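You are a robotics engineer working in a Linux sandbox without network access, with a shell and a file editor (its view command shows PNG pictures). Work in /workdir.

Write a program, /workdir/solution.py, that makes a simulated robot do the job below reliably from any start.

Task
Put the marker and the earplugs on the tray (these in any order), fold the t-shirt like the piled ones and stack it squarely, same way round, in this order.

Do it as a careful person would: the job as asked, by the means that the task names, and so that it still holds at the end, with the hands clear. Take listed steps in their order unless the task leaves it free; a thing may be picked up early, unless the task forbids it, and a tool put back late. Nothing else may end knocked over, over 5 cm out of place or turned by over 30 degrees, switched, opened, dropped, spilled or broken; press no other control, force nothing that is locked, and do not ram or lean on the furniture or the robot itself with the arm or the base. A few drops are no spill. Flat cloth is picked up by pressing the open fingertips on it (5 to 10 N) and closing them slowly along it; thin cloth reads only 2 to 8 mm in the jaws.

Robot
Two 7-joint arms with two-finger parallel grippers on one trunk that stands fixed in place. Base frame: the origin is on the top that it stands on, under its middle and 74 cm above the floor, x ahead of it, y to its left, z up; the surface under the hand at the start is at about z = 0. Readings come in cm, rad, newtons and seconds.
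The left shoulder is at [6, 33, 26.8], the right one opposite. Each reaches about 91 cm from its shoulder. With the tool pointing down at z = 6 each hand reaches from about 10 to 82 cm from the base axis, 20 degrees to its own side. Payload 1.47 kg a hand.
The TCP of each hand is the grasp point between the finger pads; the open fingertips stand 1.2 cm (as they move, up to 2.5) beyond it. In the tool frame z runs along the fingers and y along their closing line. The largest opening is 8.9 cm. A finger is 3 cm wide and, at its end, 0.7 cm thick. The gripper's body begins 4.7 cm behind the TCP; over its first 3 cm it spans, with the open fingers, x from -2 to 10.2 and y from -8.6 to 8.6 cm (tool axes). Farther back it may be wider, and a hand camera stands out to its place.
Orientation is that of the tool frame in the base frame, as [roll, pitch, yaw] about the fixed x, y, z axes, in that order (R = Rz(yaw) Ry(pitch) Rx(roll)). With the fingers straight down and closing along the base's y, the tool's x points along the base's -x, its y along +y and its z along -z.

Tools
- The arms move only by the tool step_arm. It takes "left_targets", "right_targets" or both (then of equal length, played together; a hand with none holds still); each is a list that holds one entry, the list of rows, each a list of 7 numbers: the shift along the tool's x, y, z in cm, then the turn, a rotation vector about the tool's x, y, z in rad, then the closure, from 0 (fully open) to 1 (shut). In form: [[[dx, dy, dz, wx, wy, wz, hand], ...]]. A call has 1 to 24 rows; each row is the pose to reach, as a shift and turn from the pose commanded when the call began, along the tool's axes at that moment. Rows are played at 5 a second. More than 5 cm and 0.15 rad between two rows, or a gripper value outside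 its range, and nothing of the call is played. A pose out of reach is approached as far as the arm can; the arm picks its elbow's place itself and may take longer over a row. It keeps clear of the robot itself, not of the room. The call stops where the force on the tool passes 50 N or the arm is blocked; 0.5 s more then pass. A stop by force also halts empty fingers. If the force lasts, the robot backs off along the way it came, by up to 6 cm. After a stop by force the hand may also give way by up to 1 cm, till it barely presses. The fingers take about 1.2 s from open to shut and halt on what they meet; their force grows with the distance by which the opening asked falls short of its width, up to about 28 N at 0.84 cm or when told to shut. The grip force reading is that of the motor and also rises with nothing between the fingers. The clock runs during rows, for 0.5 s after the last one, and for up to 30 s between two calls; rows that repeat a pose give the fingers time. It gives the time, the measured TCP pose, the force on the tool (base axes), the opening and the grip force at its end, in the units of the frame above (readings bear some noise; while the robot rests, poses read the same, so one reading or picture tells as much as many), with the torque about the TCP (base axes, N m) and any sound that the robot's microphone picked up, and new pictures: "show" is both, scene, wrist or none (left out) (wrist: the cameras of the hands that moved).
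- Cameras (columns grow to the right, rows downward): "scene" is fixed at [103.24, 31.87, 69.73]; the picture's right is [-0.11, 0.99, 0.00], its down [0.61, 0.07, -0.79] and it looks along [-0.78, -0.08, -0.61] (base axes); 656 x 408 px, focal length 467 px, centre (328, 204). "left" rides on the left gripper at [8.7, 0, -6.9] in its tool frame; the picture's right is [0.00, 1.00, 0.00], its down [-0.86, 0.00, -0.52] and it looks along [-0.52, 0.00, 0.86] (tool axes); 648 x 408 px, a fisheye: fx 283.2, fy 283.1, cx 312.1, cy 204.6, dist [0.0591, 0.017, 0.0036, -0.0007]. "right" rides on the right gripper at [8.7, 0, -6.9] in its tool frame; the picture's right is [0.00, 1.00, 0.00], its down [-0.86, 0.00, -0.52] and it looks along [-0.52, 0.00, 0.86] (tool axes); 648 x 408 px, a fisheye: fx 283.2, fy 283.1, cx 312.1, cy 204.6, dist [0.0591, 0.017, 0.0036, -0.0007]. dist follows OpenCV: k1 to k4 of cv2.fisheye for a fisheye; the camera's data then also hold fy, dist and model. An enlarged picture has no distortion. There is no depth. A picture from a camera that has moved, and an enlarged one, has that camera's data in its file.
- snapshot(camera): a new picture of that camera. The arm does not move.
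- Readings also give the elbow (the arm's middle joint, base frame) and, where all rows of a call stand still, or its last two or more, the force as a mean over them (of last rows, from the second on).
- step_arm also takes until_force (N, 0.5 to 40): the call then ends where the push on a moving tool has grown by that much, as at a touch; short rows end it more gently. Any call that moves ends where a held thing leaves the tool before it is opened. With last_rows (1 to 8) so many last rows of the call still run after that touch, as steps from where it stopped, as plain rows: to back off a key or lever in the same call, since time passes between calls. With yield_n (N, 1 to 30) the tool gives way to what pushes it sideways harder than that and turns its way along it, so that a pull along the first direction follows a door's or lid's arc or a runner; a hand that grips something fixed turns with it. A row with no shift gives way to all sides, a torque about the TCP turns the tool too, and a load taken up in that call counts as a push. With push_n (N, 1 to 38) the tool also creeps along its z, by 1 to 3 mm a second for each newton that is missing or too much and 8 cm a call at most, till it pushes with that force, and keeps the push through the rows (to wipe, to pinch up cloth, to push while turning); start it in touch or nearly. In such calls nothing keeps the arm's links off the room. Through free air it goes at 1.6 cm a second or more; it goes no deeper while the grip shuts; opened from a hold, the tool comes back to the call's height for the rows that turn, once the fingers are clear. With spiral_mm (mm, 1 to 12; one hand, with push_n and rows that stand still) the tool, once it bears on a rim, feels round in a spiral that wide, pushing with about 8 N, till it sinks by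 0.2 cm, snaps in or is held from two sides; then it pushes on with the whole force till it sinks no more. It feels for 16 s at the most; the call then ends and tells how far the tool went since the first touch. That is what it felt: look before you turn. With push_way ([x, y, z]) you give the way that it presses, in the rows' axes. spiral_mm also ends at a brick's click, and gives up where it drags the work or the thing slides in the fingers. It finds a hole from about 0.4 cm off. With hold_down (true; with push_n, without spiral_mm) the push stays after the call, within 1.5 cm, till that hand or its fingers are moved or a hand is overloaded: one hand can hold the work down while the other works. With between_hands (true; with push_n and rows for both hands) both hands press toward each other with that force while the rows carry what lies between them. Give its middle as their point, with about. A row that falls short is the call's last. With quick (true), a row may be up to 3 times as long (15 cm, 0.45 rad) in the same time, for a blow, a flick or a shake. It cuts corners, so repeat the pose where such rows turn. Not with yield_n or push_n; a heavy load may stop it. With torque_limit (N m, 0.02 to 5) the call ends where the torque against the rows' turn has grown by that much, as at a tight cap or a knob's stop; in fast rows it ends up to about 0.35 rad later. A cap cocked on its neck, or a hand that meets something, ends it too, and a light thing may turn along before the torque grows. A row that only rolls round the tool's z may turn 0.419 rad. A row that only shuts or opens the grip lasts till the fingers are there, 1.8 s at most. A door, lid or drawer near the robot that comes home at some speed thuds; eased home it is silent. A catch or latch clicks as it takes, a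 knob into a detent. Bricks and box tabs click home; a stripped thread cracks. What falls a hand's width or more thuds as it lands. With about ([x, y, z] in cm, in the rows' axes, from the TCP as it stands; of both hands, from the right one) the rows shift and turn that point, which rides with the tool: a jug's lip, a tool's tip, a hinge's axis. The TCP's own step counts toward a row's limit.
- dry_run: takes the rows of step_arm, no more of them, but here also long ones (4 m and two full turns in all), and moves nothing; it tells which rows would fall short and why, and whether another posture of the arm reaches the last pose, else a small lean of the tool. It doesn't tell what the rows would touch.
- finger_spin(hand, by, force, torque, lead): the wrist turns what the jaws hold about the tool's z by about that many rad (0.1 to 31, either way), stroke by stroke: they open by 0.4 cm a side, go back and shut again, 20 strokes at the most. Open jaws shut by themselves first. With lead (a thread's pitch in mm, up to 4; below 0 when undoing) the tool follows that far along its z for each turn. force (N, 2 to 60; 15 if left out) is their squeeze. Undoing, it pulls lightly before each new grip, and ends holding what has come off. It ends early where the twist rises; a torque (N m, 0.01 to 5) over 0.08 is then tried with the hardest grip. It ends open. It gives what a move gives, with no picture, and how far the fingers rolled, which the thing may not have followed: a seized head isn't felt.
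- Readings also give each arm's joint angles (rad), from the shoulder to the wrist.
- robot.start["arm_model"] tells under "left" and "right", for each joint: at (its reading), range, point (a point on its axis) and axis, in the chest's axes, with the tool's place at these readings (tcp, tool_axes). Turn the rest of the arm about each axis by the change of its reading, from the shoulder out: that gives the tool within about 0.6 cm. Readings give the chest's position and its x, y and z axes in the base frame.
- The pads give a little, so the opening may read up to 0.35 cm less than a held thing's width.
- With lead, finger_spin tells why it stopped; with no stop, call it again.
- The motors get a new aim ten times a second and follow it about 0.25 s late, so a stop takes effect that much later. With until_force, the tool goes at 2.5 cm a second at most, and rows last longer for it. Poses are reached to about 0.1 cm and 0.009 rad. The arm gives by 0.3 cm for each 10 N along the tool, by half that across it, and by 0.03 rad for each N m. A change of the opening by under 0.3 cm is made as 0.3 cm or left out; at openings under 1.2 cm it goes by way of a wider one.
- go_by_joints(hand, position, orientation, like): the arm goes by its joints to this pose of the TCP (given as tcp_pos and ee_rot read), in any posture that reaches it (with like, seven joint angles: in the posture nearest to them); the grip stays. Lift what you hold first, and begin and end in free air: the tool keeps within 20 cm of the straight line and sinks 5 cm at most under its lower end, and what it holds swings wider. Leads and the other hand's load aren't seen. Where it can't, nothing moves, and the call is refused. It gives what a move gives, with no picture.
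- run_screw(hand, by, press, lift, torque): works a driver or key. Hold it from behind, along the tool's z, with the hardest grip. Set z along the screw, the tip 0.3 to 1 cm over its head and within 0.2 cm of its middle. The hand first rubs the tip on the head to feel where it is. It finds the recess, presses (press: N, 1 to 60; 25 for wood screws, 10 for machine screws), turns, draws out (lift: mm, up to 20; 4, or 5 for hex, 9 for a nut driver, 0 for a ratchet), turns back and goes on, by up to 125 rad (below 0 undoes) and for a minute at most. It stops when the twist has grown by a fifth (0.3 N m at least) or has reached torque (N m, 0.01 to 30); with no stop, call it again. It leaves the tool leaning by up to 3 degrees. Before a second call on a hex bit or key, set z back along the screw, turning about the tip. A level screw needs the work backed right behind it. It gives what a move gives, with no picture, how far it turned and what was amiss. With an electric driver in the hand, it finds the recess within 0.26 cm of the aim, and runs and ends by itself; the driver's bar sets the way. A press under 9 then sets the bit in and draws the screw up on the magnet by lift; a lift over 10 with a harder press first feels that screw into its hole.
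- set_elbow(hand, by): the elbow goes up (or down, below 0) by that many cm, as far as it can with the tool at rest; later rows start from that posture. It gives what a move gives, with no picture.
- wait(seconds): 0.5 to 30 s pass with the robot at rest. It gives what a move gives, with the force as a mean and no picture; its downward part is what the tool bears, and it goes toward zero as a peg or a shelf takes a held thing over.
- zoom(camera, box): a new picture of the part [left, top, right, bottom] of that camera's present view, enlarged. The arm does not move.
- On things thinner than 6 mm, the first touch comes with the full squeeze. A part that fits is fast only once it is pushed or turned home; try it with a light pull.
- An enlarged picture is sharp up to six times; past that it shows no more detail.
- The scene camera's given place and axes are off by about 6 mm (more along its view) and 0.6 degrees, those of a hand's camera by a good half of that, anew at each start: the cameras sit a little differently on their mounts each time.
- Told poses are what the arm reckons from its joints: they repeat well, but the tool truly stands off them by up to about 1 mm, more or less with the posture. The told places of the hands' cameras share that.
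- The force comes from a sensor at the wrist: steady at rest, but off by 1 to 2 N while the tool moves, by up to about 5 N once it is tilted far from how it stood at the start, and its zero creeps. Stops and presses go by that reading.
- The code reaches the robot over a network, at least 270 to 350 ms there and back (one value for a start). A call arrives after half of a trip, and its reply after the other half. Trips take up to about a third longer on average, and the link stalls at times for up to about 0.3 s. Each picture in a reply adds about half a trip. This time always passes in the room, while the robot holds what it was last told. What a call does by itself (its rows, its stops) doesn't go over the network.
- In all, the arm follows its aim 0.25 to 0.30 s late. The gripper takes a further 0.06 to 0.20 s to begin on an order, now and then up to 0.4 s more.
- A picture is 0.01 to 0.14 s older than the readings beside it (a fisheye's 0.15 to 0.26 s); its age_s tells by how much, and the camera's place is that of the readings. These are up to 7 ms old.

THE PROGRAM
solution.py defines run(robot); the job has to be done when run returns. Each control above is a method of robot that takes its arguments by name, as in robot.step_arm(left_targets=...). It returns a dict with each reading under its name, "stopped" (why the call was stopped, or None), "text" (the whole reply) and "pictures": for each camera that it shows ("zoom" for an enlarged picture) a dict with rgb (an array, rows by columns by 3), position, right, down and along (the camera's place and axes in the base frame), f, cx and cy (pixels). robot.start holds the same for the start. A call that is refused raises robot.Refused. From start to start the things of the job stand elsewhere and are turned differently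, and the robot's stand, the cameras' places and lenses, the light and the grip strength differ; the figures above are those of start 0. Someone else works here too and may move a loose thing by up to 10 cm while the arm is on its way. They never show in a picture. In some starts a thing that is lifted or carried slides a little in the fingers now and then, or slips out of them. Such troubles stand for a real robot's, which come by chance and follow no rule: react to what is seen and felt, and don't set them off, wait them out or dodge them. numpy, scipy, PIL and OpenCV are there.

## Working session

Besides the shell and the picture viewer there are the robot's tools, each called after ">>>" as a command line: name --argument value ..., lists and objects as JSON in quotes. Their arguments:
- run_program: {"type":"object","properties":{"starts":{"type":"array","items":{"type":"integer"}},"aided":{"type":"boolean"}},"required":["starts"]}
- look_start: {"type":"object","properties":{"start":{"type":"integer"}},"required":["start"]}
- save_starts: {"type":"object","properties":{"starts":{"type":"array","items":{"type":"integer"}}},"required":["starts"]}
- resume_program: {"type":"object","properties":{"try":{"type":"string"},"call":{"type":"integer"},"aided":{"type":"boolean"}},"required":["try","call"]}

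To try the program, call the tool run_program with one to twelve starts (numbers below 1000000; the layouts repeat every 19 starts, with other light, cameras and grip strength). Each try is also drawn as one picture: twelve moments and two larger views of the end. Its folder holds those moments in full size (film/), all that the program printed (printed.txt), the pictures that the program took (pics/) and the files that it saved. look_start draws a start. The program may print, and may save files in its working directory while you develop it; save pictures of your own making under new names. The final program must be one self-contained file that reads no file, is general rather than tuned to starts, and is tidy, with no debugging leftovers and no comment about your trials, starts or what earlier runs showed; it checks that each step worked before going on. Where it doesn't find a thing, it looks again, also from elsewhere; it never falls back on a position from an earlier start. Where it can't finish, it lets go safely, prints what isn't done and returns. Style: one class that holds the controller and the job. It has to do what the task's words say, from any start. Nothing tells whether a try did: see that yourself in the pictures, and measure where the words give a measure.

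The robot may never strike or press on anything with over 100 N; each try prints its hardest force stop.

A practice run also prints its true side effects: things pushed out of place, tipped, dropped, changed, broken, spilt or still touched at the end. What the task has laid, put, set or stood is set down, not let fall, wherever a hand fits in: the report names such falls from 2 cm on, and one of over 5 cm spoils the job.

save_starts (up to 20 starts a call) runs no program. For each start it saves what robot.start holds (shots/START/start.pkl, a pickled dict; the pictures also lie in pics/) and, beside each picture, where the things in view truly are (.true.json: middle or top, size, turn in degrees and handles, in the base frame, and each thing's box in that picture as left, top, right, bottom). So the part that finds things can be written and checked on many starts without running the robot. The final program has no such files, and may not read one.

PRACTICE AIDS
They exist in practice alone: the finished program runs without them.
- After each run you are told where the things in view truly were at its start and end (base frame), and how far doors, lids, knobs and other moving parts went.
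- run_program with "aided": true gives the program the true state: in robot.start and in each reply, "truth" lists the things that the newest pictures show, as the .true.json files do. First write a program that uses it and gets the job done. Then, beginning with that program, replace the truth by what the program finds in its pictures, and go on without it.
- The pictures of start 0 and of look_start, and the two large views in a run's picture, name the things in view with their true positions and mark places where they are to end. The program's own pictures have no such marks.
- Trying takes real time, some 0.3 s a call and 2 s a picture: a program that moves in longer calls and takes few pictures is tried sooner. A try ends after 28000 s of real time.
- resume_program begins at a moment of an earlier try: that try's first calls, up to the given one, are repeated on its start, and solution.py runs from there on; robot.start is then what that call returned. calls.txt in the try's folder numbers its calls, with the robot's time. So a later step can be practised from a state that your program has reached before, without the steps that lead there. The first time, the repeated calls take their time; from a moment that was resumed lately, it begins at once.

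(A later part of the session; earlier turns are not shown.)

View /workdir/view/a.png

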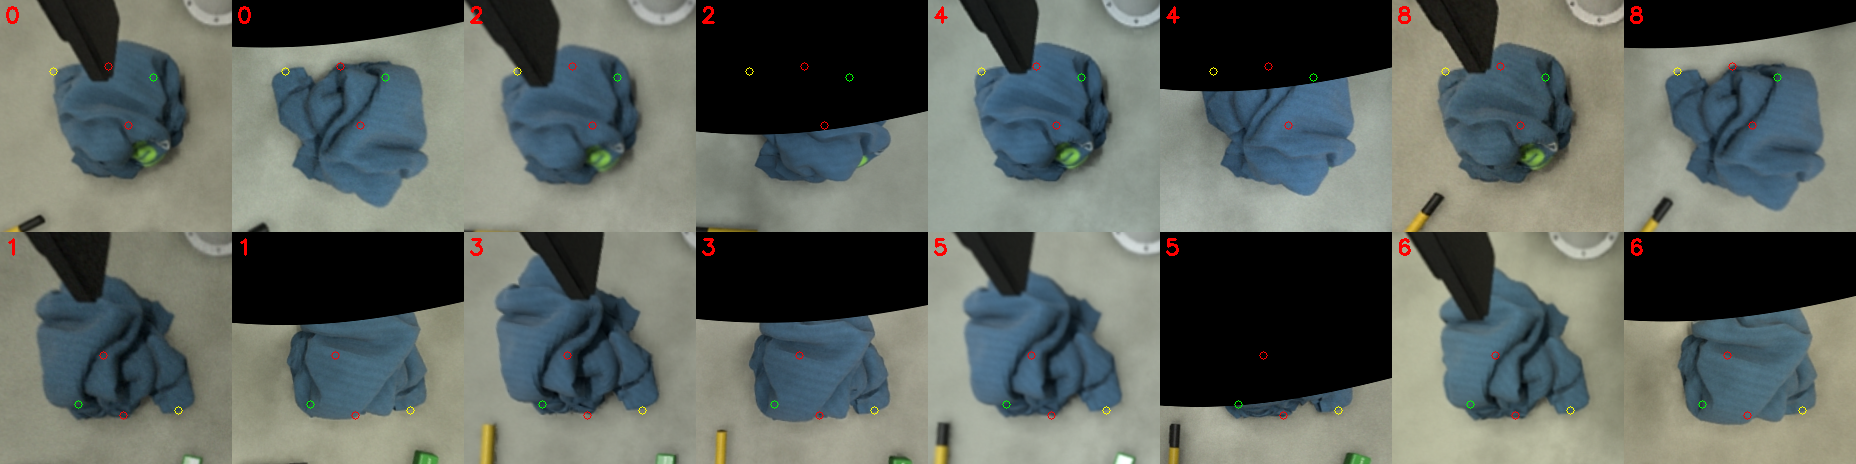

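```bash
cd /workdir && ls && cat tools/base.py tools/head.py
```

```text
exp.py
pics
runs
shots
solution.py
start0
tools
view
import time, pickle
import numpy as np, cv2
from scipy.spatial.transform import Rotation as Rot

HANDS=('left','right')
SHOULDER={'left':np.array([6.,33.]),'right':np.array([6.,-33.])}
FLIP=Rot.from_euler('x',180,degrees=True)
def other(h): return 'left' if h=='right' else 'right'
def unit(a): return np.array([np.cos(np.radians(a)),np.sin(np.radians(a))])
def angle(v): return float(np.degrees(np.arctan2(v[1],v[0])))
def wrap(a,period=360): return (a+period/2)%period-period/2
def radial(h,p): return angle(np.array(p[:2])-SHOULDER[h])
def pose(p,spin=0,tilt=0,toward=None,grip=0.0):
    """x y z, lean vector (deg), spin (azimuth of the camera side), closure"""
    return np.array([*p,*(tilt*unit(spin if toward is None else toward)),spin,grip],float)
def rotation(q):
    return Rot.from_rotvec([q[4],-q[3],0],degrees=True)*Rot.from_euler('z',q[5],degrees=True)*FLIP
def closure(w): return 1-w/8.9
def tip(w):
    return 1.2+np.sqrt(5.5**2-(3.55-(8.9-w)/2)**2)-4.2
def alter(q,p=None,d=None,z=None,grip=None):
    q=q.copy()
    if p is not None: q[:len(p)]=p
    if d is not None: q[:3]+=d
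    if z is not None: q[2]=z
    if grip is not None: q[6]=grip
    return q

class Base:
    def __init__(s, robot):
        s.r=robot; s.last=robot.start; s.q={}; s.n=0
        for h in HANDS:
            s.q[h]=s.measured(h,0.0 if s.last[h+'_gripper_width']>2.5 else 1.0)
            if s.q[h][6]==0: s.q[h][6]=max(0,closure(s.last[h+'_gripper_width']))
        s.t0=time.time(); s.f=open('log.txt','w')
    def measured(s,h,grip):
        R=Rot.from_euler('xyz',s.last[h+'_ee_rot']); z=R.apply([0,0,1]); p=s.last[h+'_tcp_pos']
        tilt=np.degrees(np.arccos(np.clip(-z[2],-1,1))); t=tilt*unit(angle(z))
        x=(Rot.from_rotvec([t[1],-t[0],0],degrees=True).inv()*R).apply([1,0,0])
        ref=s.q[h][5] if h in s.q else radial(h,p)
        return np.array([*p,*t,ref+wrap(angle(x)-ref),grip])
    def truth(s,name='t-shirt'):
        for t in s.last.get('truth',[]):
            if name in t['name']: return t
    def log(s,*a):
        L=s.last; f=lambda v:' '.join(f'{x:.1f}' for x in v)
        print(f"#{s.n} t={L['t']:.1f}/{time.time()-s.t0:.0f}",*a,*[f"|{h[0].upper()} {f(L[h+'_tcp_pos'])} w{L[h+'_gripper_width']} F {f(L[h+'_ft_force'])}" for h in HANDS],(L['stopped'] or '')[:90],file=s.f,flush=True)
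    def note(s,*a): print('   ',*a,file=s.f,flush=True)
    def joints(s):
        s.note(*[f"{h[0]} {np.round(s.last[h+'_joint angles'],2).tolist()} e{np.round(s.last[h+'_elbow']).tolist()}" for h in HANDS])
    def keep(s,name,pics=None):
        pics=pics or s.last['pictures']
        pickle.dump({'pictures':pics,'truth':s.last.get('truth'),'q':dict(s.q)},open(f'{s.n:03d}_{name}.pkl','wb'))
        t=s.truth()
        if t: s.note(name,'H,S',t['own_corners'],'N',t['neck'],t['lies_open'])
    def play(s,paths,show=None,**kw):
        n=max(len(p) for p in paths.values())
        size=int(np.ceil(n/np.ceil(n/24)))
        for a in range(0,n,size):
            args={}; end={}
            for h,p in paths.items():
                p=(p+[p[-1]]*(n-len(p)))[a:a+size]
                P,R=s.q[h][:3],rotation(s.q[h]).inv()
                args[h+'_targets']=[[[*map(float,R.apply(q[:3]-P)),*map(float,(R*rotation(q)).as_rotvec()),float(np.clip(q[6],0,1))] for q in p]]
                end[h]=p[-1]
            if show and a+size>=n: args['show']=show
            s.last=s.r.step_arm(**args,**kw); s.n+=1
            short=False
            for h in paths:
                m=s.measured(h,end[h][6])
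                off=np.linalg.norm(m[:3]-end[h][:3]); turn=(rotation(m).inv()*rotation(end[h])).magnitude()
                if s.last['stopped'] or off>1.5 or turn>0.1:
                    s.q[h]=m; short=True
                    if not s.last['stopped']: s.note('SHORT',h,round(off,1),round(turn,2),[l for l in s.last['text'].split('\n') if 'short' in l or 'reach' in l]); s.joints()
                else: s.q[h]=end[h].copy()
            if short: return False
        return True
    def move(s,left=None,right=None,step=4.8,turn=0.14,hold=0,show=None,**kw):
        W={h:[s.q[h]]+(list(w) if isinstance(w,list) else [w]) for h,w in (('left',left),('right',right)) if w is not None}
        if step>5 or turn>0.15: kw['quick']=True
        m=max(len(L) for L in W.values())
        for h in W: W[h]+= [W[h][-1]]*(m-len(W[h]))
        paths={h:[] for h in W}
        for k in range(1,m):
            n=1
            for L in W.values():
                d=L[k]-L[k-1]
                rs=[rotation(L[k-1]+d*f) for f in np.linspace(0,1,9)]
                a=8*max((u.inv()*v).magnitude() for u,v in zip(rs,rs[1:]))
                n=max(n,int(np.ceil(np.linalg.norm(d[:3])/step)),int(np.ceil(a/turn)))
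            for h,L in W.items():
                paths[h]+=[L[k-1]+(L[k]-L[k-1])*i/n for i in range(1,n+1)]
        for h in paths: paths[h]+=[paths[h][-1]]*hold
        return s.play(paths,show=show,**kw)
    def one(s,h,*w,**kw): return s.move(**{h:list(w)},**kw)
    def snap(s,c):
        r=s.r.snapshot(camera=c); s.n+=1
        if 'truth' in r: s.last=dict(s.last,truth=r['truth'])
        return r['pictures'][c]
STARTS=[40.65,35.52,34.59,39.58,35.18,38.71,18.65,35.79,32.64,37.16,40.82,34.05,36.38,36.84,35.49,43.43,41.07,36.89,43.66]
def which(robot): return int(np.argmin(np.abs(np.array(STARTS)-robot.start['left_tcp_pos'][0])))
SG={'left':1,'right':-1}
def easy(h,p,spin=None,grip=1.0,want=0.0):
    """pose at p with the least radial lean that leaves the arm comfortable"""
    a=radial(h,p); R=np.linalg.norm(np.array(p[:2])-SHOULDER[h])
    t=np.arange(-50,116.0); s,c=np.sin(np.radians(t)),np.cos(np.radians(t))
    r=R-24.7*s-7.6*c; z=p[2]-26.8+24.7*c-7.6*s; d=np.hypot(r,z)
    back=np.degrees(np.arctan2(z,r)+np.arccos(np.clip((29.8**2+d*d-35.1**2)/(2*29.8*d),-1,1)))-90
    cost=0.5*((t-want)/30)**2+np.maximum(d-56,0)**2/3+np.maximum(back-18,0)**2/15+np.maximum(20-d,0)**2/3
    return pose(p,a if spin is None else spin,t[cost.argmin()],a,grip)
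def glide(b,h,pts,spin=None,grip=None,parts=3):
    q=b.q[h]; out=[]; p0=q[:3]; n=len(pts)*parts; k=0
    s1=q[5] if spin is None else spin
    for p in pts:
        p=np.array(p,float)
        for i in range(1,parts+1):
            k+=1; out.append(easy(h,p0+(p-p0)*i/parts,q[5]+(s1-q[5])*k/n,q[6] if grip is None else grip))
        p0=p
    return out
FAST=dict(step=11,turn=0.4)
MID=dict(step=7,turn=0.3)
SLOW=dict(step=4.5,turn=0.14)
class Lost(Exception): pass
KNOWN={}
def note_truth(b):
    for t in b.last.get('truth',[]):
        if 'folded' in t['name']:
            if t['centre'][2]>2: KNOWN['pile']=t
        else: KNOWN[t['name']]=t
def pretend(b,C,N):
    if hasattr(b.r,'truth') and isinstance(b.r.truth,list):
        b.r.truth=[{'name':'blue t-shirt','own_corners':C,'neck':N,'lies_open':0,'centre':np.mean(C,0).tolist()}]; b.last['truth']=b.r.truth
def stage(b,name):
    b.keep(name); b.log(name); note_truth(b)
    b.joints()
def go(b,left=None,right=None,spin={},grip={},parts=2,**kw):
    ok=b.move(**{h:glide(b,h,p,spin.get(h),grip.get(h),parts) for h,p in (('left',left),('right',right)) if p is not None},**kw)
    if b.last['stopped']:
        b.log('STOP'); b.keep('stop',{'scene':b.snap('scene')}); raise Lost()
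    return ok
def aim(h,P,axis,near=None):
    r=radial(h,P) if near is None else near
    return r+wrap(axis+90-r,180)
def pinch(b,pts,w=4.0,push=7,z=3.8,high=15,lean={}):
    """pts: hand -> (x,y,spin)"""
    Q={h:pose([p[0],p[1],high],p[2],*lean.get(h,(0,0)),grip=closure(w)) for h,p in pts.items()}
    b.move(**{h:[q,alter(q,z=z+(p[3] if len(p)>3 else 0))] for (h,q),p in zip(Q.items(),pts.values())},**FAST)
    if push:
        b.play({h:[b.q[h]]*int(6+(z-3.8)*2)+[alter(b.q[h],grip=g) for g in np.linspace(closure(w),1,KNOWN['slow']+1)[1:]] for h in Q},push_n=push)
        for h in Q: b.q[h]=b.measured(h,1.0)
    else:
        for h in Q: b.one(h,alter(b.q[h],z=2),until_force=5)
        b.move(**{h:alter(b.q[h],grip=1.0,d=[0,0,0.1]) for h in Q},hold=4)
    b.log('pinched',push,w)
def release(b,hands,w=4.0,up=10):
    b.move(**{h:[alter(b.q[h],grip=closure(w),d=[0,0,0.1])] for h in hands},hold=3)
    out={}
    for h in hands:
        q=b.q[h]; p=q[:3]-5*rotation(q).apply([0,0,1]); p2=p+[0,0,6]; r=radial(h,p); R=np.linalg.norm(p[:2]-SHOULDER[h]); p2[:2]+=unit(r)*np.clip(34-R,0,12)
        out[h]=[alter(q,p=p),easy(h,p2,q[5],q[6])]
    b.move(**out,**MID)
def swivel(b,h):
    q=b.q[h]; w=q[:3]-24.7*rotation(q).apply([0,0,1]); n=unit(radial(h,w)+90)
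    return float((np.array(b.last[h+'_elbow'][:2])-SHOULDER[h])@n)
def upright(b,hands=HANDS,limit=0.55):
    for h in hands:
        j=b.last[h+'_joint angles']; q=b.q[h]
        if abs(j[2])>limit or abs(j[4])>limit:
            r=radial(h,q); like=[-SG[h]*np.radians(r),-0.3,0,1.8,0,1.4,SG[h]*np.radians(q[5]-r)]
            keep=b.last
            try: r=b.r.go_by_joints(hand=h,position=q[:3].tolist(),orientation=rotation(q).as_euler('xyz').tolist(),like=[float(v) for v in like])
            except b.r.Refused as e: b.note('refused',e); continue
            b.n+=1; b.last=dict(keep,**{k:v for k,v in r.items() if k not in ('pictures','truth')}); b.log('posture',h); b.joints()
def view(b,name,yl=27,yr=-3,x=41):
    b.move(left=pose([x,yl,41],0,10,grip=b.q['left'][6]),right=pose([x,yr,41],0,10,grip=b.q['right'][6]),show='both',hold=1,**FAST); stage(b,name); upright(b)
def taut(b,force=2,far=9):
    d=b.q['left'][:3]-b.q['right'][:3]; d[2]=0; d*=far/np.linalg.norm(d)
    b.move(left=alter(b.q['left'],d=d),right=alter(b.q['right'],d=-d),step=1,until_force=force,show='both')
    L=np.linalg.norm(b.q['left'][:3]-b.q['right'][:3]); b.note('taut',round(L,1)); return L
def things(b):
    tr=KNOWN['tray']; a=tr['yaw']; c=np.array(tr['centre'][:2]); n=unit(a+90)
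    if n[1]<0: n=-n
    for name,off,w in (('marker',2.3,4.5),('earplugs',-1.9,6)):
        t=KNOWN[name]; P=t['centre']; q=pose([P[0],P[1],14],aim('left',P,t['yaw']+90),grip=closure(w))
        b.one('left',q,alter(q,z=2.8),**FAST); b.one('left',alter(b.q['left'],grip=1.0)); b.log('got',name)
        D=c+off*n; wd=b.last['left_gripper_width']
        q=pose([*D,12],aim('left',D,a+90),grip=1.0)
        b.one('left',alter(b.q['left'],z=12),q,alter(q,z=4.5),**MID); b.one('left',alter(q,z=3),until_force=3); b.log('set')
        b.one('left',alter(b.q['left'],grip=closure(wd+1.2))); b.one('left',alter(b.q['left'],z=18),**MID)
def project(p, P):
    d=np.asarray(P,float)-np.asarray(p['position'])
    x=d@np.asarray(p['right']); y=d@np.asarray(p['down']); z=d@np.asarray(p['along'])
    if p.get('model')=='fisheye':
        r=np.hypot(x,y)+1e-9; th=np.arctan2(r,z); k=p['dist']; t2=th*th
        td=th*(1+t2*(k[0]+t2*(k[1]+t2*(k[2]+t2*k[3]))))
        u=p['cx']+p['f']*td*x/r; v=p['cy']+p['fy']*td*y/r
        bad=th>1.25
    else:
        bad=z<1e-3; z=np.where(bad,1,z)
        u=p['cx']+p['f']*x/z; v=p['cy']+p['f']*y/z
    return np.stack([np.where(bad,-1e4,u),np.where(bad,-1e4,v)],-1)
def ortho(p,z=0,x0=-20,x1=75,y0=-65,y1=90,s=5):
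    X,Y=np.meshgrid(np.arange(x0,x1,1/s),np.arange(y0,y1,1/s),indexing='ij')
    uv=project(p,np.stack([X,Y,np.full_like(X,z)],-1)).astype(np.float32)
    return cv2.remap(np.ascontiguousarray(p['rgb']),uv[...,0],uv[...,1],cv2.INTER_LINEAR)
```

```bash
cd /workdir && cat tools/exp007.py && cat exp.py
```

```text
FAST=dict(step=11,turn=0.4)
MID=dict(step=7,turn=0.3)
SLOW=dict(step=4.5,turn=0.14)
class Lost(Exception): pass
KNOWN={}
def note_truth(b):
    for t in b.last.get('truth',[]):
        if 'folded' in t['name']:
            if t['centre'][2]>2: KNOWN['pile']=t
        else: KNOWN[t['name']]=t
def pretend(b,C,N):
    if hasattr(b.r,'truth') and isinstance(b.r.truth,list):
        b.r.truth=[{'name':'blue t-shirt','own_corners':C,'neck':N,'lies_open':0,'centre':np.mean(C,0).tolist()}]; b.last['truth']=b.r.truth
def stage(b,name):
    b.keep(name); b.log(name); note_truth(b)
    b.joints()
def go(b,left=None,right=None,spin={},grip={},parts=2,**kw):
    ok=b.move(**{h:glide(b,h,p,spin.get(h),grip.get(h),parts) for h,p in (('left',left),('right',right)) if p is not None},**kw)
    if b.last['stopped']:
        b.log('STOP'); b.keep('stop',{'scene':b.snap('scene')}); raise Lost()
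    return ok
def aim(h,P,axis,near=None):
    r=radial(h,P) if near is None else near
    return r+wrap(axis+90-r,180)
def pinch(b,pts,w=4.0,push=7,z=3.8,high=15,lean={}):
    """pts: hand -> (x,y,spin)"""
    Q={h:pose([p[0],p[1],high],p[2],*lean.get(h,(0,0)),grip=closure(w)) for h,p in pts.items()}
    b.move(**{h:[q,alter(q,z=z+(p[3] if len(p)>3 else 0))] for (h,q),p in zip(Q.items(),pts.values())},**FAST)
    if push:
        b.play({h:[b.q[h]]*int(6+(z-3.8)*2)+[alter(b.q[h],grip=g) for g in np.linspace(closure(w),1,KNOWN['slow']+1)[1:]] for h in Q},push_n=push)
        for h in Q: b.q[h]=b.measured(h,1.0)
    else:
        for h in Q: b.one(h,alter(b.q[h],z=2),until_force=5)
        b.move(**{h:alter(b.q[h],grip=1.0,d=[0,0,0.1]) for h in Q},hold=4)
    b.log('pinched',push,w)
def release(b,hands,w=4.0,up=10):
    b.move(**{h:[alter(b.q[h],grip=closure(w),d=[0,0,0.1])] for h in hands},hold=3)
    out={}
    for h in hands:
        q=b.q[h]; p=q[:3]-5*rotation(q).apply([0,0,1]); p2=p+[0,0,6]; r=radial(h,p); R=np.linalg.norm(p[:2]-SHOULDER[h]); p2[:2]+=unit(r)*np.clip(34-R,0,12)
        out[h]=[alter(q,p=p),easy(h,p2,q[5],q[6])]
    b.move(**out,**MID)
def swivel(b,h):
    q=b.q[h]; w=q[:3]-24.7*rotation(q).apply([0,0,1]); n=unit(radial(h,w)+90)
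    return float((np.array(b.last[h+'_elbow'][:2])-SHOULDER[h])@n)
def upright(b,hands=HANDS,limit=0.55):
    for h in hands:
        j=b.last[h+'_joint angles']; q=b.q[h]
        if abs(j[2])>limit or abs(j[4])>limit:
            r=radial(h,q); like=[-SG[h]*np.radians(r),-0.3,0,1.8,0,1.4,SG[h]*np.radians(q[5]-r)]
            keep=b.last
            try: r=b.r.go_by_joints(hand=h,position=q[:3].tolist(),orientation=rotation(q).as_euler('xyz').tolist(),like=[float(v) for v in like])
            except b.r.Refused as e: b.note('refused',e); continue
            b.n+=1; b.last=dict(keep,**{k:v for k,v in r.items() if k not in ('pictures','truth')}); b.log('posture',h); b.joints()
def view(b,name,yl=27,yr=-3,x=41):
    b.move(left=pose([x,yl,41],0,10,grip=b.q['left'][6]),right=pose([x,yr,41],0,10,grip=b.q['right'][6]),show='both',hold=1,**FAST); stage(b,name); upright(b)
def taut(b,force=2,far=9):
    d=b.q['left'][:3]-b.q['right'][:3]; d[2]=0; d*=far/np.linalg.norm(d)
    b.move(left=alter(b.q['left'],d=d),right=alter(b.q['right'],d=-d),step=1,until_force=force,show='both')
    L=np.linalg.norm(b.q['left'][:3]-b.q['right'][:3]); b.note('taut',round(L,1)); return L
def things(b):
    tr=KNOWN['tray']; a=tr['yaw']; c=np.array(tr['centre'][:2]); n=unit(a+90)
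    if n[1]<0: n=-n
    for name,off,w in (('marker',2.3,4.5),('earplugs',-1.9,6)):
        t=KNOWN[name]; P=t['centre']; q=pose([P[0],P[1],14],aim('left',P,t['yaw']+90),grip=closure(w))
        b.one('left',q,alter(q,z=2.8),**FAST); b.one('left',alter(b.q['left'],grip=1.0)); b.log('got',name)
        D=c+off*n; wd=b.last['left_gripper_width']
        q=pose([*D,12],aim('left',D,a+90),grip=1.0)
        b.one('left',alter(b.q['left'],z=12),q,alter(q,z=4.5),**MID); b.one('left',alter(q,z=3),until_force=3); b.log('set')
        b.one('left',alter(b.q['left'],grip=closure(wd+1.2))); b.one('left',alter(b.q['left'],z=18),**MID)
def run(robot):
    b=Base(robot); note_truth(b)
    try: job(b,which(robot))
    except Lost: print('lost at',b.n)
def job(b,k):
    route=('G','I')[k%2]; ending=('collar','fold')[k//2%2]; lean=(0,25,25)[k//4%3]; push=(7,7,0)[k//4%3]; W=(4,5,4)[k//4%3]
    b.note(route,ending,lean,push,W); KNOWN['slow']=1 if k<4 else 4
    T=b.truth(); c=np.array(T['centre']); P=np.array(T['own_corners'][2])
    b.move(left=pose([40,36,41],0,15),right=pose([38,-26,41],0,15),show='both',**FAST); stage(b,'start')
    KNOWN.setdefault('pile',{'centre':[38,-31,3],'yaw':90})
    things(b); b.one('left',pose([42,18,30],aim('left',P,angle(c-P)+90),grip=closure(4)),**FAST); upright(b,limit=0.4)
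    d=(c-P)[:2]; P=P[:2]+d/np.linalg.norm(d)*0.5
    pinch(b,{'left':(*P,aim('left',P,angle(d)+90))},push=push,high=19)
    tipp=[40,0,92]
    go(b,left=[[*(b.q['left'][:2]*0.4+np.array(tipp[:2])*0.6),35],tipp],right=[[46,-30,30]]*2,spin={'left':radial('left',tipp),'right':30},hold=3,show='both',**MID); stage(b,'hang')
    pretend(b,[[40,1,14],[45,12,35],[45,8,90],[48,8,22]],[45,8,50])
    C=np.array(b.truth()['own_corners']); i=C[:,2].argmin(); drop=92-C[i,2]
    go(b,left=[[40,-2,drop+1],[45,30,drop-28]],right=[[44,-22,30],[38,-8,34]],spin={'right':0},show='both',**MID); stage(b,'laid')
    T=b.truth(); P=np.array(T['own_corners'][i][:2]); d=np.array(T['centre'][:2])-P; P=P+d/np.linalg.norm(d)*0.5
    pinch(b,{'right':(*P,aim('right',P,angle(d)+90))},push=push,z=4.5)
    def spread(z,half,c=8,x=52):
        go(b,left=[[*b.q['left'][:2],max(25,b.q['left'][2])],[x,c+half,z]],right=[[*b.q['right'][:2],max(25,b.q['right'][2])],[x,c-half,z]],spin={'left':0,'right':0},**MID)
    spread(60,33,6); L=taut(b); stage(b,'taut')
    yl=43; yr=yl-L+3
    go(b,left=[[55,yl,50],[34,yl,28]],right=[[55,yr,50],[34,yr,28]],show='both',**MID); stage(b,'diag')
    go(b,right=[[28,-10,16]],**MID); b.one('right',alter(b.q['right'],grip=closure(4),d=[0,0,0.1]),hold=3)
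    b.one('right',pose([42,-4,34],0,15,grip=closure(4)),show='both',**FAST); stage(b,'free')
    pretend(b,[[30,-10,4],[35,-2,1],[34,42,26],[53,-6,0]],[45,26,0])
    T=b.truth(); P=np.array(T['own_corners'][3][:2]); d=np.array([P[0]-10,P[1]+14])-P
    pinch(b,{'right':(*P,aim('right',P,angle(d)+90))},push=push)
    yc=float(np.clip(KNOWN['tray']['centre'][1]-38,11,15))
    spread(66,31,yc); L=taut(b); stage(b,'T')
    yl,yr=yc+L/2-0.7,yc-L/2+0.7
    both=lambda pts,**kw: go(b,left=[[x,yl,z] for x,z in pts],right=[[x,yr,z] for x,z in pts],**kw)
    def S_lay(near,far,axis,start,dz=(0,0)):
        """hands keep their other coordinate; the held line ends at `start` on `axis`, the packet spans start..start+27"""
        pts=[(start+5,52),(start+17.5,40),(start+30,28),(start+3,5.5),(start+0.3,3.8)]
        out={}
        for h,e in zip(HANDS,dz):
            out[h]=[]
            for j,(t,z) in enumerate(pts):
                p=b.q[h][:3].copy(); p[axis]=t; p[2]=z+e
                q=easy(h,p,b.q[h][5],want=25 if (axis==1 and h=='right' and j in (1,2)) else 0)
                if j>=3: q=pose(p,b.q[h][5],lean*axis,90*axis,1.0)
                out[h].append(q)
        b.move(**{h:out[h][0] for h in HANDS},hold=3,**MID); b.log('S0')
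        b.move(**{h:out[h][1:3] for h in HANDS},show='both',**SLOW); stage(b,'S1')
        b.move(**{h:out[h][3:] for h in HANDS},show='both',**SLOW); stage(b,'S2')
        if b.last['stopped']: raise Lost()
        release(b,HANDS)
    if route=='G':
        both([(70,56),(66,30),(30,14)],**MID)
        b.move(left=pose([27,yl-6,11],0,25,180,1),right=pose([27,yr+5,9],0,20,200,1),**SLOW); release(b,HANDS); view(b,'Tlay',yc+15,yc-15)
        pretend(b,[[65.3,yc-22.5,-12],[65.3,yc+22.5,-12],[26,yl-5,1],[26,yr+5,1]],[40,yc,1])
        C=np.array(b.truth()['own_corners']); H=C[:2][np.argsort(-C[:2,1])]
        xm=[h[0]-3.3-(33.3-(-h[2]+3.5)) if h[2]<-2 else h[0]+2-33.3 for h in H]; ym=H[:,1].mean(); b.note('mid',xm,ym)
        pinch(b,{'left':(xm[0],ym+22.3,-90),'right':(xm[1],ym-22.3,90,2)},w=W,push=push)
        yl,yr=yc+21,yc-21
        both([(42,24),(40,52)],**MID); L=taut(b,1.5,5); stage(b,'mid')
        yl,yr=yc+L/2-0.4,yc-L/2+0.4
        both([(25,43),(25,39)],hold=2,**MID)
        both([(55,9)],**SLOW)
        b.move(left=pose([59,yl,3.8],-90,lean,180,1.0),right=pose([59,yr,4.6],90,lean,180,1.0),show='both',**SLOW); stage(b,'halfheld')
        release(b,HANDS); view(b,'half',yc+15,yc-15)
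        pretend(b,[[28,yc-22.5,0],[28,yc+22.5,0],[36,yl+8,1],[36,yr-8,1]],[27,yc,1])
        N=np.array(b.truth()['neck']); xa,xb=N[0]+2.7,57.6
        pinch(b,{'left':(xb,yc-13.5,0),'right':(xa,N[1]-13.5,0)},w=W,push=push,z=4.5)
        y0=-4
        go(b,left=[[xb,y0+3,22],[xb,y0+4,57]],right=[[xa,y0+3,22],[xa,y0+4,57]],show='both',**MID); stage(b,'side')
        S_lay(None,None,1,y0); view(b,'packet',y0+28,y0-2)
        pretend(b,[[28,y0+24,0],[28,y0+2,0],[36,y0+2,1],[36,y0+24,1]],[27,y0+13.5,1])
        N=np.array(b.truth()['neck'])
        if ending=='collar': pinch(b,{'left':(N[0]+3,N[1]+10,0),'right':(N[0]+3,N[1]-10,0)},w=W,push=push,z=6); half=10
        else: pinch(b,{'left':(57,y0+24.5,-90),'right':(57,y0+2.5,-90)},w=W,push=push,z=6); half=11
        top=44; drop=30 if ending=='collar' else 33
    else:
        both([(60,56),(29,25)],**MID)
        b.move(left=pose([27,yl-7,13],0,25,180,1),right=pose([27,yr+7,11],0,20,200,1),**SLOW); release(b,HANDS); view(b,'Tlay',yc+15,yc-15,42)
        pretend(b,[[57,yc-22.5,0],[57,yc+22.5,0],[26,yl-5,1],[26,yr+5,1]],[40,yc,1])
        C=np.array(b.truth()['own_corners']); H=C[:2][np.argsort(-C[:2,1])]
        pinch(b,{'left':(H[0,0],H[0,1]-0.5,0,H[0,2]),'right':(H[1,0],H[1,1]+0.5,0,H[1,2])},push=push)
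        yl,yr=yc+20,yc-20
        both([(52,30),(46,78)],**MID); L=taut(b,1.5,5); stage(b,'hem')
        yl,yr=yc+L/2-0.4,yc-L/2+0.4
        both([(24,76),(24,71)],hold=3,**MID)
        both([(55,40),(42,25),(59,6)],**SLOW); release(b,HANDS); view(b,'Z',yc+15,yc-15)
        pretend(b,[[58,yc-22.5,0],[58,yc+22.5,0],[36,yl+8,1],[36,yr-8,1]],[26,yc,1])
        T=b.truth(); N=np.array(T['neck']); C=np.array(T['own_corners']); H=C[:2][np.argsort(-C[:2,1])]
        P=H[1]+(H[0]-H[1])*0.2
        pinch(b,{'left':(N[0]+2.5,N[1]-13.5,0),'right':(P[0],P[1],0)},w=W,push=push,z=4.5)
        go(b,left=[[32,8,22],[38,22,45],[42,33,60]],right=[[58,-6,22],[52,-18,45],[42,-23,60]],spin={'left':-90,'right':-90},**MID); L=taut(b,1.5,6); stage(b,'side')
        yl=24 if ending=='collar' else 36; yr=yl-L+0.8; x0=31
        go(b,left=[[x0+5,yl,57]],right=[[x0+5,yr,61]],**MID)
        S_lay(None,None,0,x0,(0,3.5)); view(b,'strip',28,-4)
        pretend(b,[[33,yr,4],[54,yr,4],[33,25,1],[54,25,1]],[x0+13.5,yl+2.5,1])
        N=np.array(b.truth()['neck'])
        if ending=='collar':
            b.move(left=pose([54,30,25],-90,grip=closure(W)),right=pose([35,0,25],-90,20,90,grip=closure(W)),**FAST)
            pinch(b,{'left':(N[0]+10,N[1]-3,-90),'right':(N[0]-10,N[1]-3,-90)},w=W,push=push,z=5.5,lean={'right':(25,90),'left':(10,-90)}); half=10; top=76
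        else:
            b.move(left=pose([54,20,25],0,grip=closure(W)),right=pose([33,-8,25],0,grip=closure(W)),**FAST)
            pinch(b,{'left':(x0+24.5,N[1]-33,0),'right':(x0+2.5,N[1]-33,0)},w=W,push=push,z=5.5); half=11; top=46; drop=35
    # carry
    pl=KNOWN['pile']; pc=np.array(pl['centre'][:2]); psi=90+wrap(pl['yaw']-90,180); v=unit(psi-90); b.note('pile',pc,psi)
    m=(b.q['left'][:2]+b.q['right'][:2])/2; a0=angle(b.q['left'][:2]-b.q['right'][:2]); s0={h:b.q[h][5]-a0 for h in HANDS}
    def pair(P,z,a,tilt=None):
        out={}
        for h in HANDS:
            p=[*(P+SG[h]*half*unit(a)),z]
            out[h]=easy(h,p,np.clip(s0[h]+a,radial(h,p)-152,radial(h,p)+152))
        return out
    def carry(*steps,**kw):
        Q=[pair(*s) for s in steps]; b.move(**{h:[q[h] for q in Q] for h in HANDS},**kw)
        if b.last['stopped']: b.log('STOP'); b.keep('stop',{'scene':b.snap('scene')}); raise Lost()
    mid=np.array([44,4.0])
    carry((m*0.3+mid*0.7,top*0.4,a0*0.7+27),(mid,top*0.8,a0*0.3+63),(mid,top,90),hold=3,show='both',**MID); stage(b,'carry')
    if route=='I' and ending=='collar':
        carry((pc-3*v+[0,10],top,psi),(pc-13*v,72,psi),hold=3,**MID)
        carry((pc-13*v,69,psi),(pc+4*v,52,psi),(pc+21*v,36,psi),show='both',**SLOW); stage(b,'P1')
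        carry((pc+6*v,22,psi),(pc-8*v,9.5,psi),(pc-10.2*v,7.8,psi),show='both',**SLOW)
    elif ending=='collar':
        carry((pc+10*v+[0,10],top,psi),(pc+21*v,drop+10,psi),hold=3,**MID)
        carry((pc+21*v,drop+6,psi),(pc+6*v,22,psi),(pc-8*v,10,psi),(pc-10.2*v,8.2,psi),show='both',**SLOW)
    else:
        carry((pc-3*v+[0,10],top,psi),(pc-16*v,drop+9,psi),hold=3,**MID)
        carry((pc-16*v,drop+5,psi),(pc+0*v,24,psi),(pc+14*v,10,psi),(pc+16.5*v,8.2,psi),show='both',**SLOW)
    stage(b,'onpile'); release(b,HANDS)
    b.move(left=pose([44,2,36],0,15,grip=closure(4)),right=pose([pc[0]+3,pc[1],41],0,8,grip=closure(4)),show='both',hold=1,**FAST); stage(b,'end')
def blue(p,z=0.5,box=(15,68,-55,50),s=4):
    im=ortho(p,z,*box,s).astype(np.float32); R,G,B=im.transpose(2,0,1)
    return (B-R)/(B+R+8)>0.13
def strip(b,y):
    m=blue(b.last['pictures']['left' if y>5 else 'right'])
    col=m[:,int((y+55)*4)]; i=np.flatnonzero(col[40:])+40
    return (15+i[0]/4,15+(i[-1]+1)/4) if len(i) else (30,57)
def run(robot):
    b=Base(robot); KNOWN['slow']=4; KNOWN['pile']={'centre':[36.1,-34.1,3],'yaw':76}
    if robot.start['t']==0:
        b.move(left=pose([42,36,59.8],-90,grip=1),right=pose([42,-25.8,59.5],-90,grip=1),**FAST)
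    try: job(b)
    except Lost: print('lost at',b.n)
def pinch2(b,pts,w,push,rows,z=4.3,high=12,lean={}):
    Q={h:pose([p[0],p[1],high],p[2],*lean.get(h,(0,0)),grip=closure(w)) for h,p in pts.items()}
    b.move(**{h:[q,alter(q,z=z)] for h,q in Q.items()},**FAST)
    b.play({h:[b.q[h]]*8 for h in Q},push_n=push)
    for h in Q: b.q[h]=b.measured(h,closure(w))
    b.log('pressed',w,push,[b.last[h+'_tcp_pos'][2] for h in Q])
    b.play({h:[alter(b.q[h],grip=closure(v),d=[0,0,tip(v)-tip(w)]) for v in np.linspace(w,0,rows+1)[1:]] for h in Q},push_n=push)
    for h in Q: b.q[h]=b.measured(h,1.0)
    b.log('pinched',rows,[b.last[h+'_tcp_pos'][2] for h in Q])
def undo(b,w):
    b.move(**{h:alter(b.q[h],grip=closure(w),d=[0,0,0.1]) for h in HANDS},hold=3)
    b.move(**{h:alter(b.q[h],d=[0,0,8]) for h in HANDS},**MID)
def job(b):
    if b.last['left_gripper_width']<1:
        L=taut(b,2.5,4); stage(b,'side')
        yl=31; yr=yl-L; x0=30
        go(b,left=[[x0+3,yl,58]],right=[[x0+3,yr,60]],hold=3,**MID)
        def path(h,pts): return [easy(h,[x0+x,yl if h=='left' else yr,z],-90) for x,z in pts]
        b.move(left=path('left',[(4,51),(21,40),(35,27)]),right=path('right',[(4,53),(18.5,43),(31,31)]),show='both',**SLOW); stage(b,'S1')
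        b.move(left=path('left',[(3,6),(0.3,3.8)]),right=path('right',[(3,9.5),(0.3,7.3)]),show='both',**SLOW); stage(b,'S2')
        release(b,HANDS); view(b,'strip',28,-4)
    for y in (-8,3,15,25,32): b.note(y,strip(b,y))
    pretend(b,[[33,-30,4],[54,-30,4],[33,25,1],[54,25,1]],[43,35,1])
    N=np.array(b.truth()['neck']); ym=N[1]+2-35.5; xa,xb=strip(b,ym); xc=(xa+xb)/2
    half=9.5; W=5
    half=10; xc=42.0; ym=33.0
    b.move(left=pose([40,58,35],30,grip=closure(5)),right=pose([33,15,25],0,grip=closure(5)),**FAST)
    pinch2(b,{'right':(xc-half,ym,0)},5,8,5,z=3.8)
    b.one('right',pose([xc-half,ym-0.5,5],0,40,90,1.0),**MID)
    b.one('left',pose([54,40,22],0,grip=closure(5)),**FAST); upright(b,['left'],0.3)
    pinch2(b,{'left':(xc+half,ym,0)},5,8,5,z=3.8)
    pl=KNOWN['pile']; pc=np.array(pl['centre'][:2]); psi=90+wrap(pl['yaw']-90,180); v=unit(psi-90)
    m=(b.q['left'][:2]+b.q['right'][:2])/2
    def pair(P,z,a,w=0.3):
        return {h:easy(h,np.array([*(P+SG[h]*(half+w)*unit(a)),z]),a,want=35 if h=='right' and P[1]>10 else 0) for h in HANDS}
    def carry(*steps,**kw):
        Q=[pair(*s) for s in steps]; b.move(**{h:[q[h] for q in Q] for h in HANDS},**kw)
        if b.last['stopped']: b.log('STOP'); b.keep('stop',{'scene':b.snap('scene')}); raise Lost()
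    carry((m+[2,-10],18,0),(m+[3,-25],40,15),(np.array([44,0]),62,50),(np.array([40,-6]),78,psi),show='both',**SLOW); stage(b,'lift')
    tipp=pc-16*v
    carry((tipp+6*v,76,psi),hold=4,show='both',**SLOW); stage(b,'carry')
    carry((tipp+6*v,71,psi),(tipp+20*v,57,psi),(tipp+38*v,38,psi),show='both',**SLOW); stage(b,'land')
    carry((tipp+8*v,10,psi),(tipp+4.5*v,8,psi),show='both',**SLOW)
    stage(b,'onpile'); release(b,HANDS)
    b.move(left=pose([44,2,36],0,15,grip=closure(4)),right=pose([pc[0]+3,pc[1],41],0,8,grip=closure(4)),show='both',hold=1,**FAST); stage(b,'end')
```

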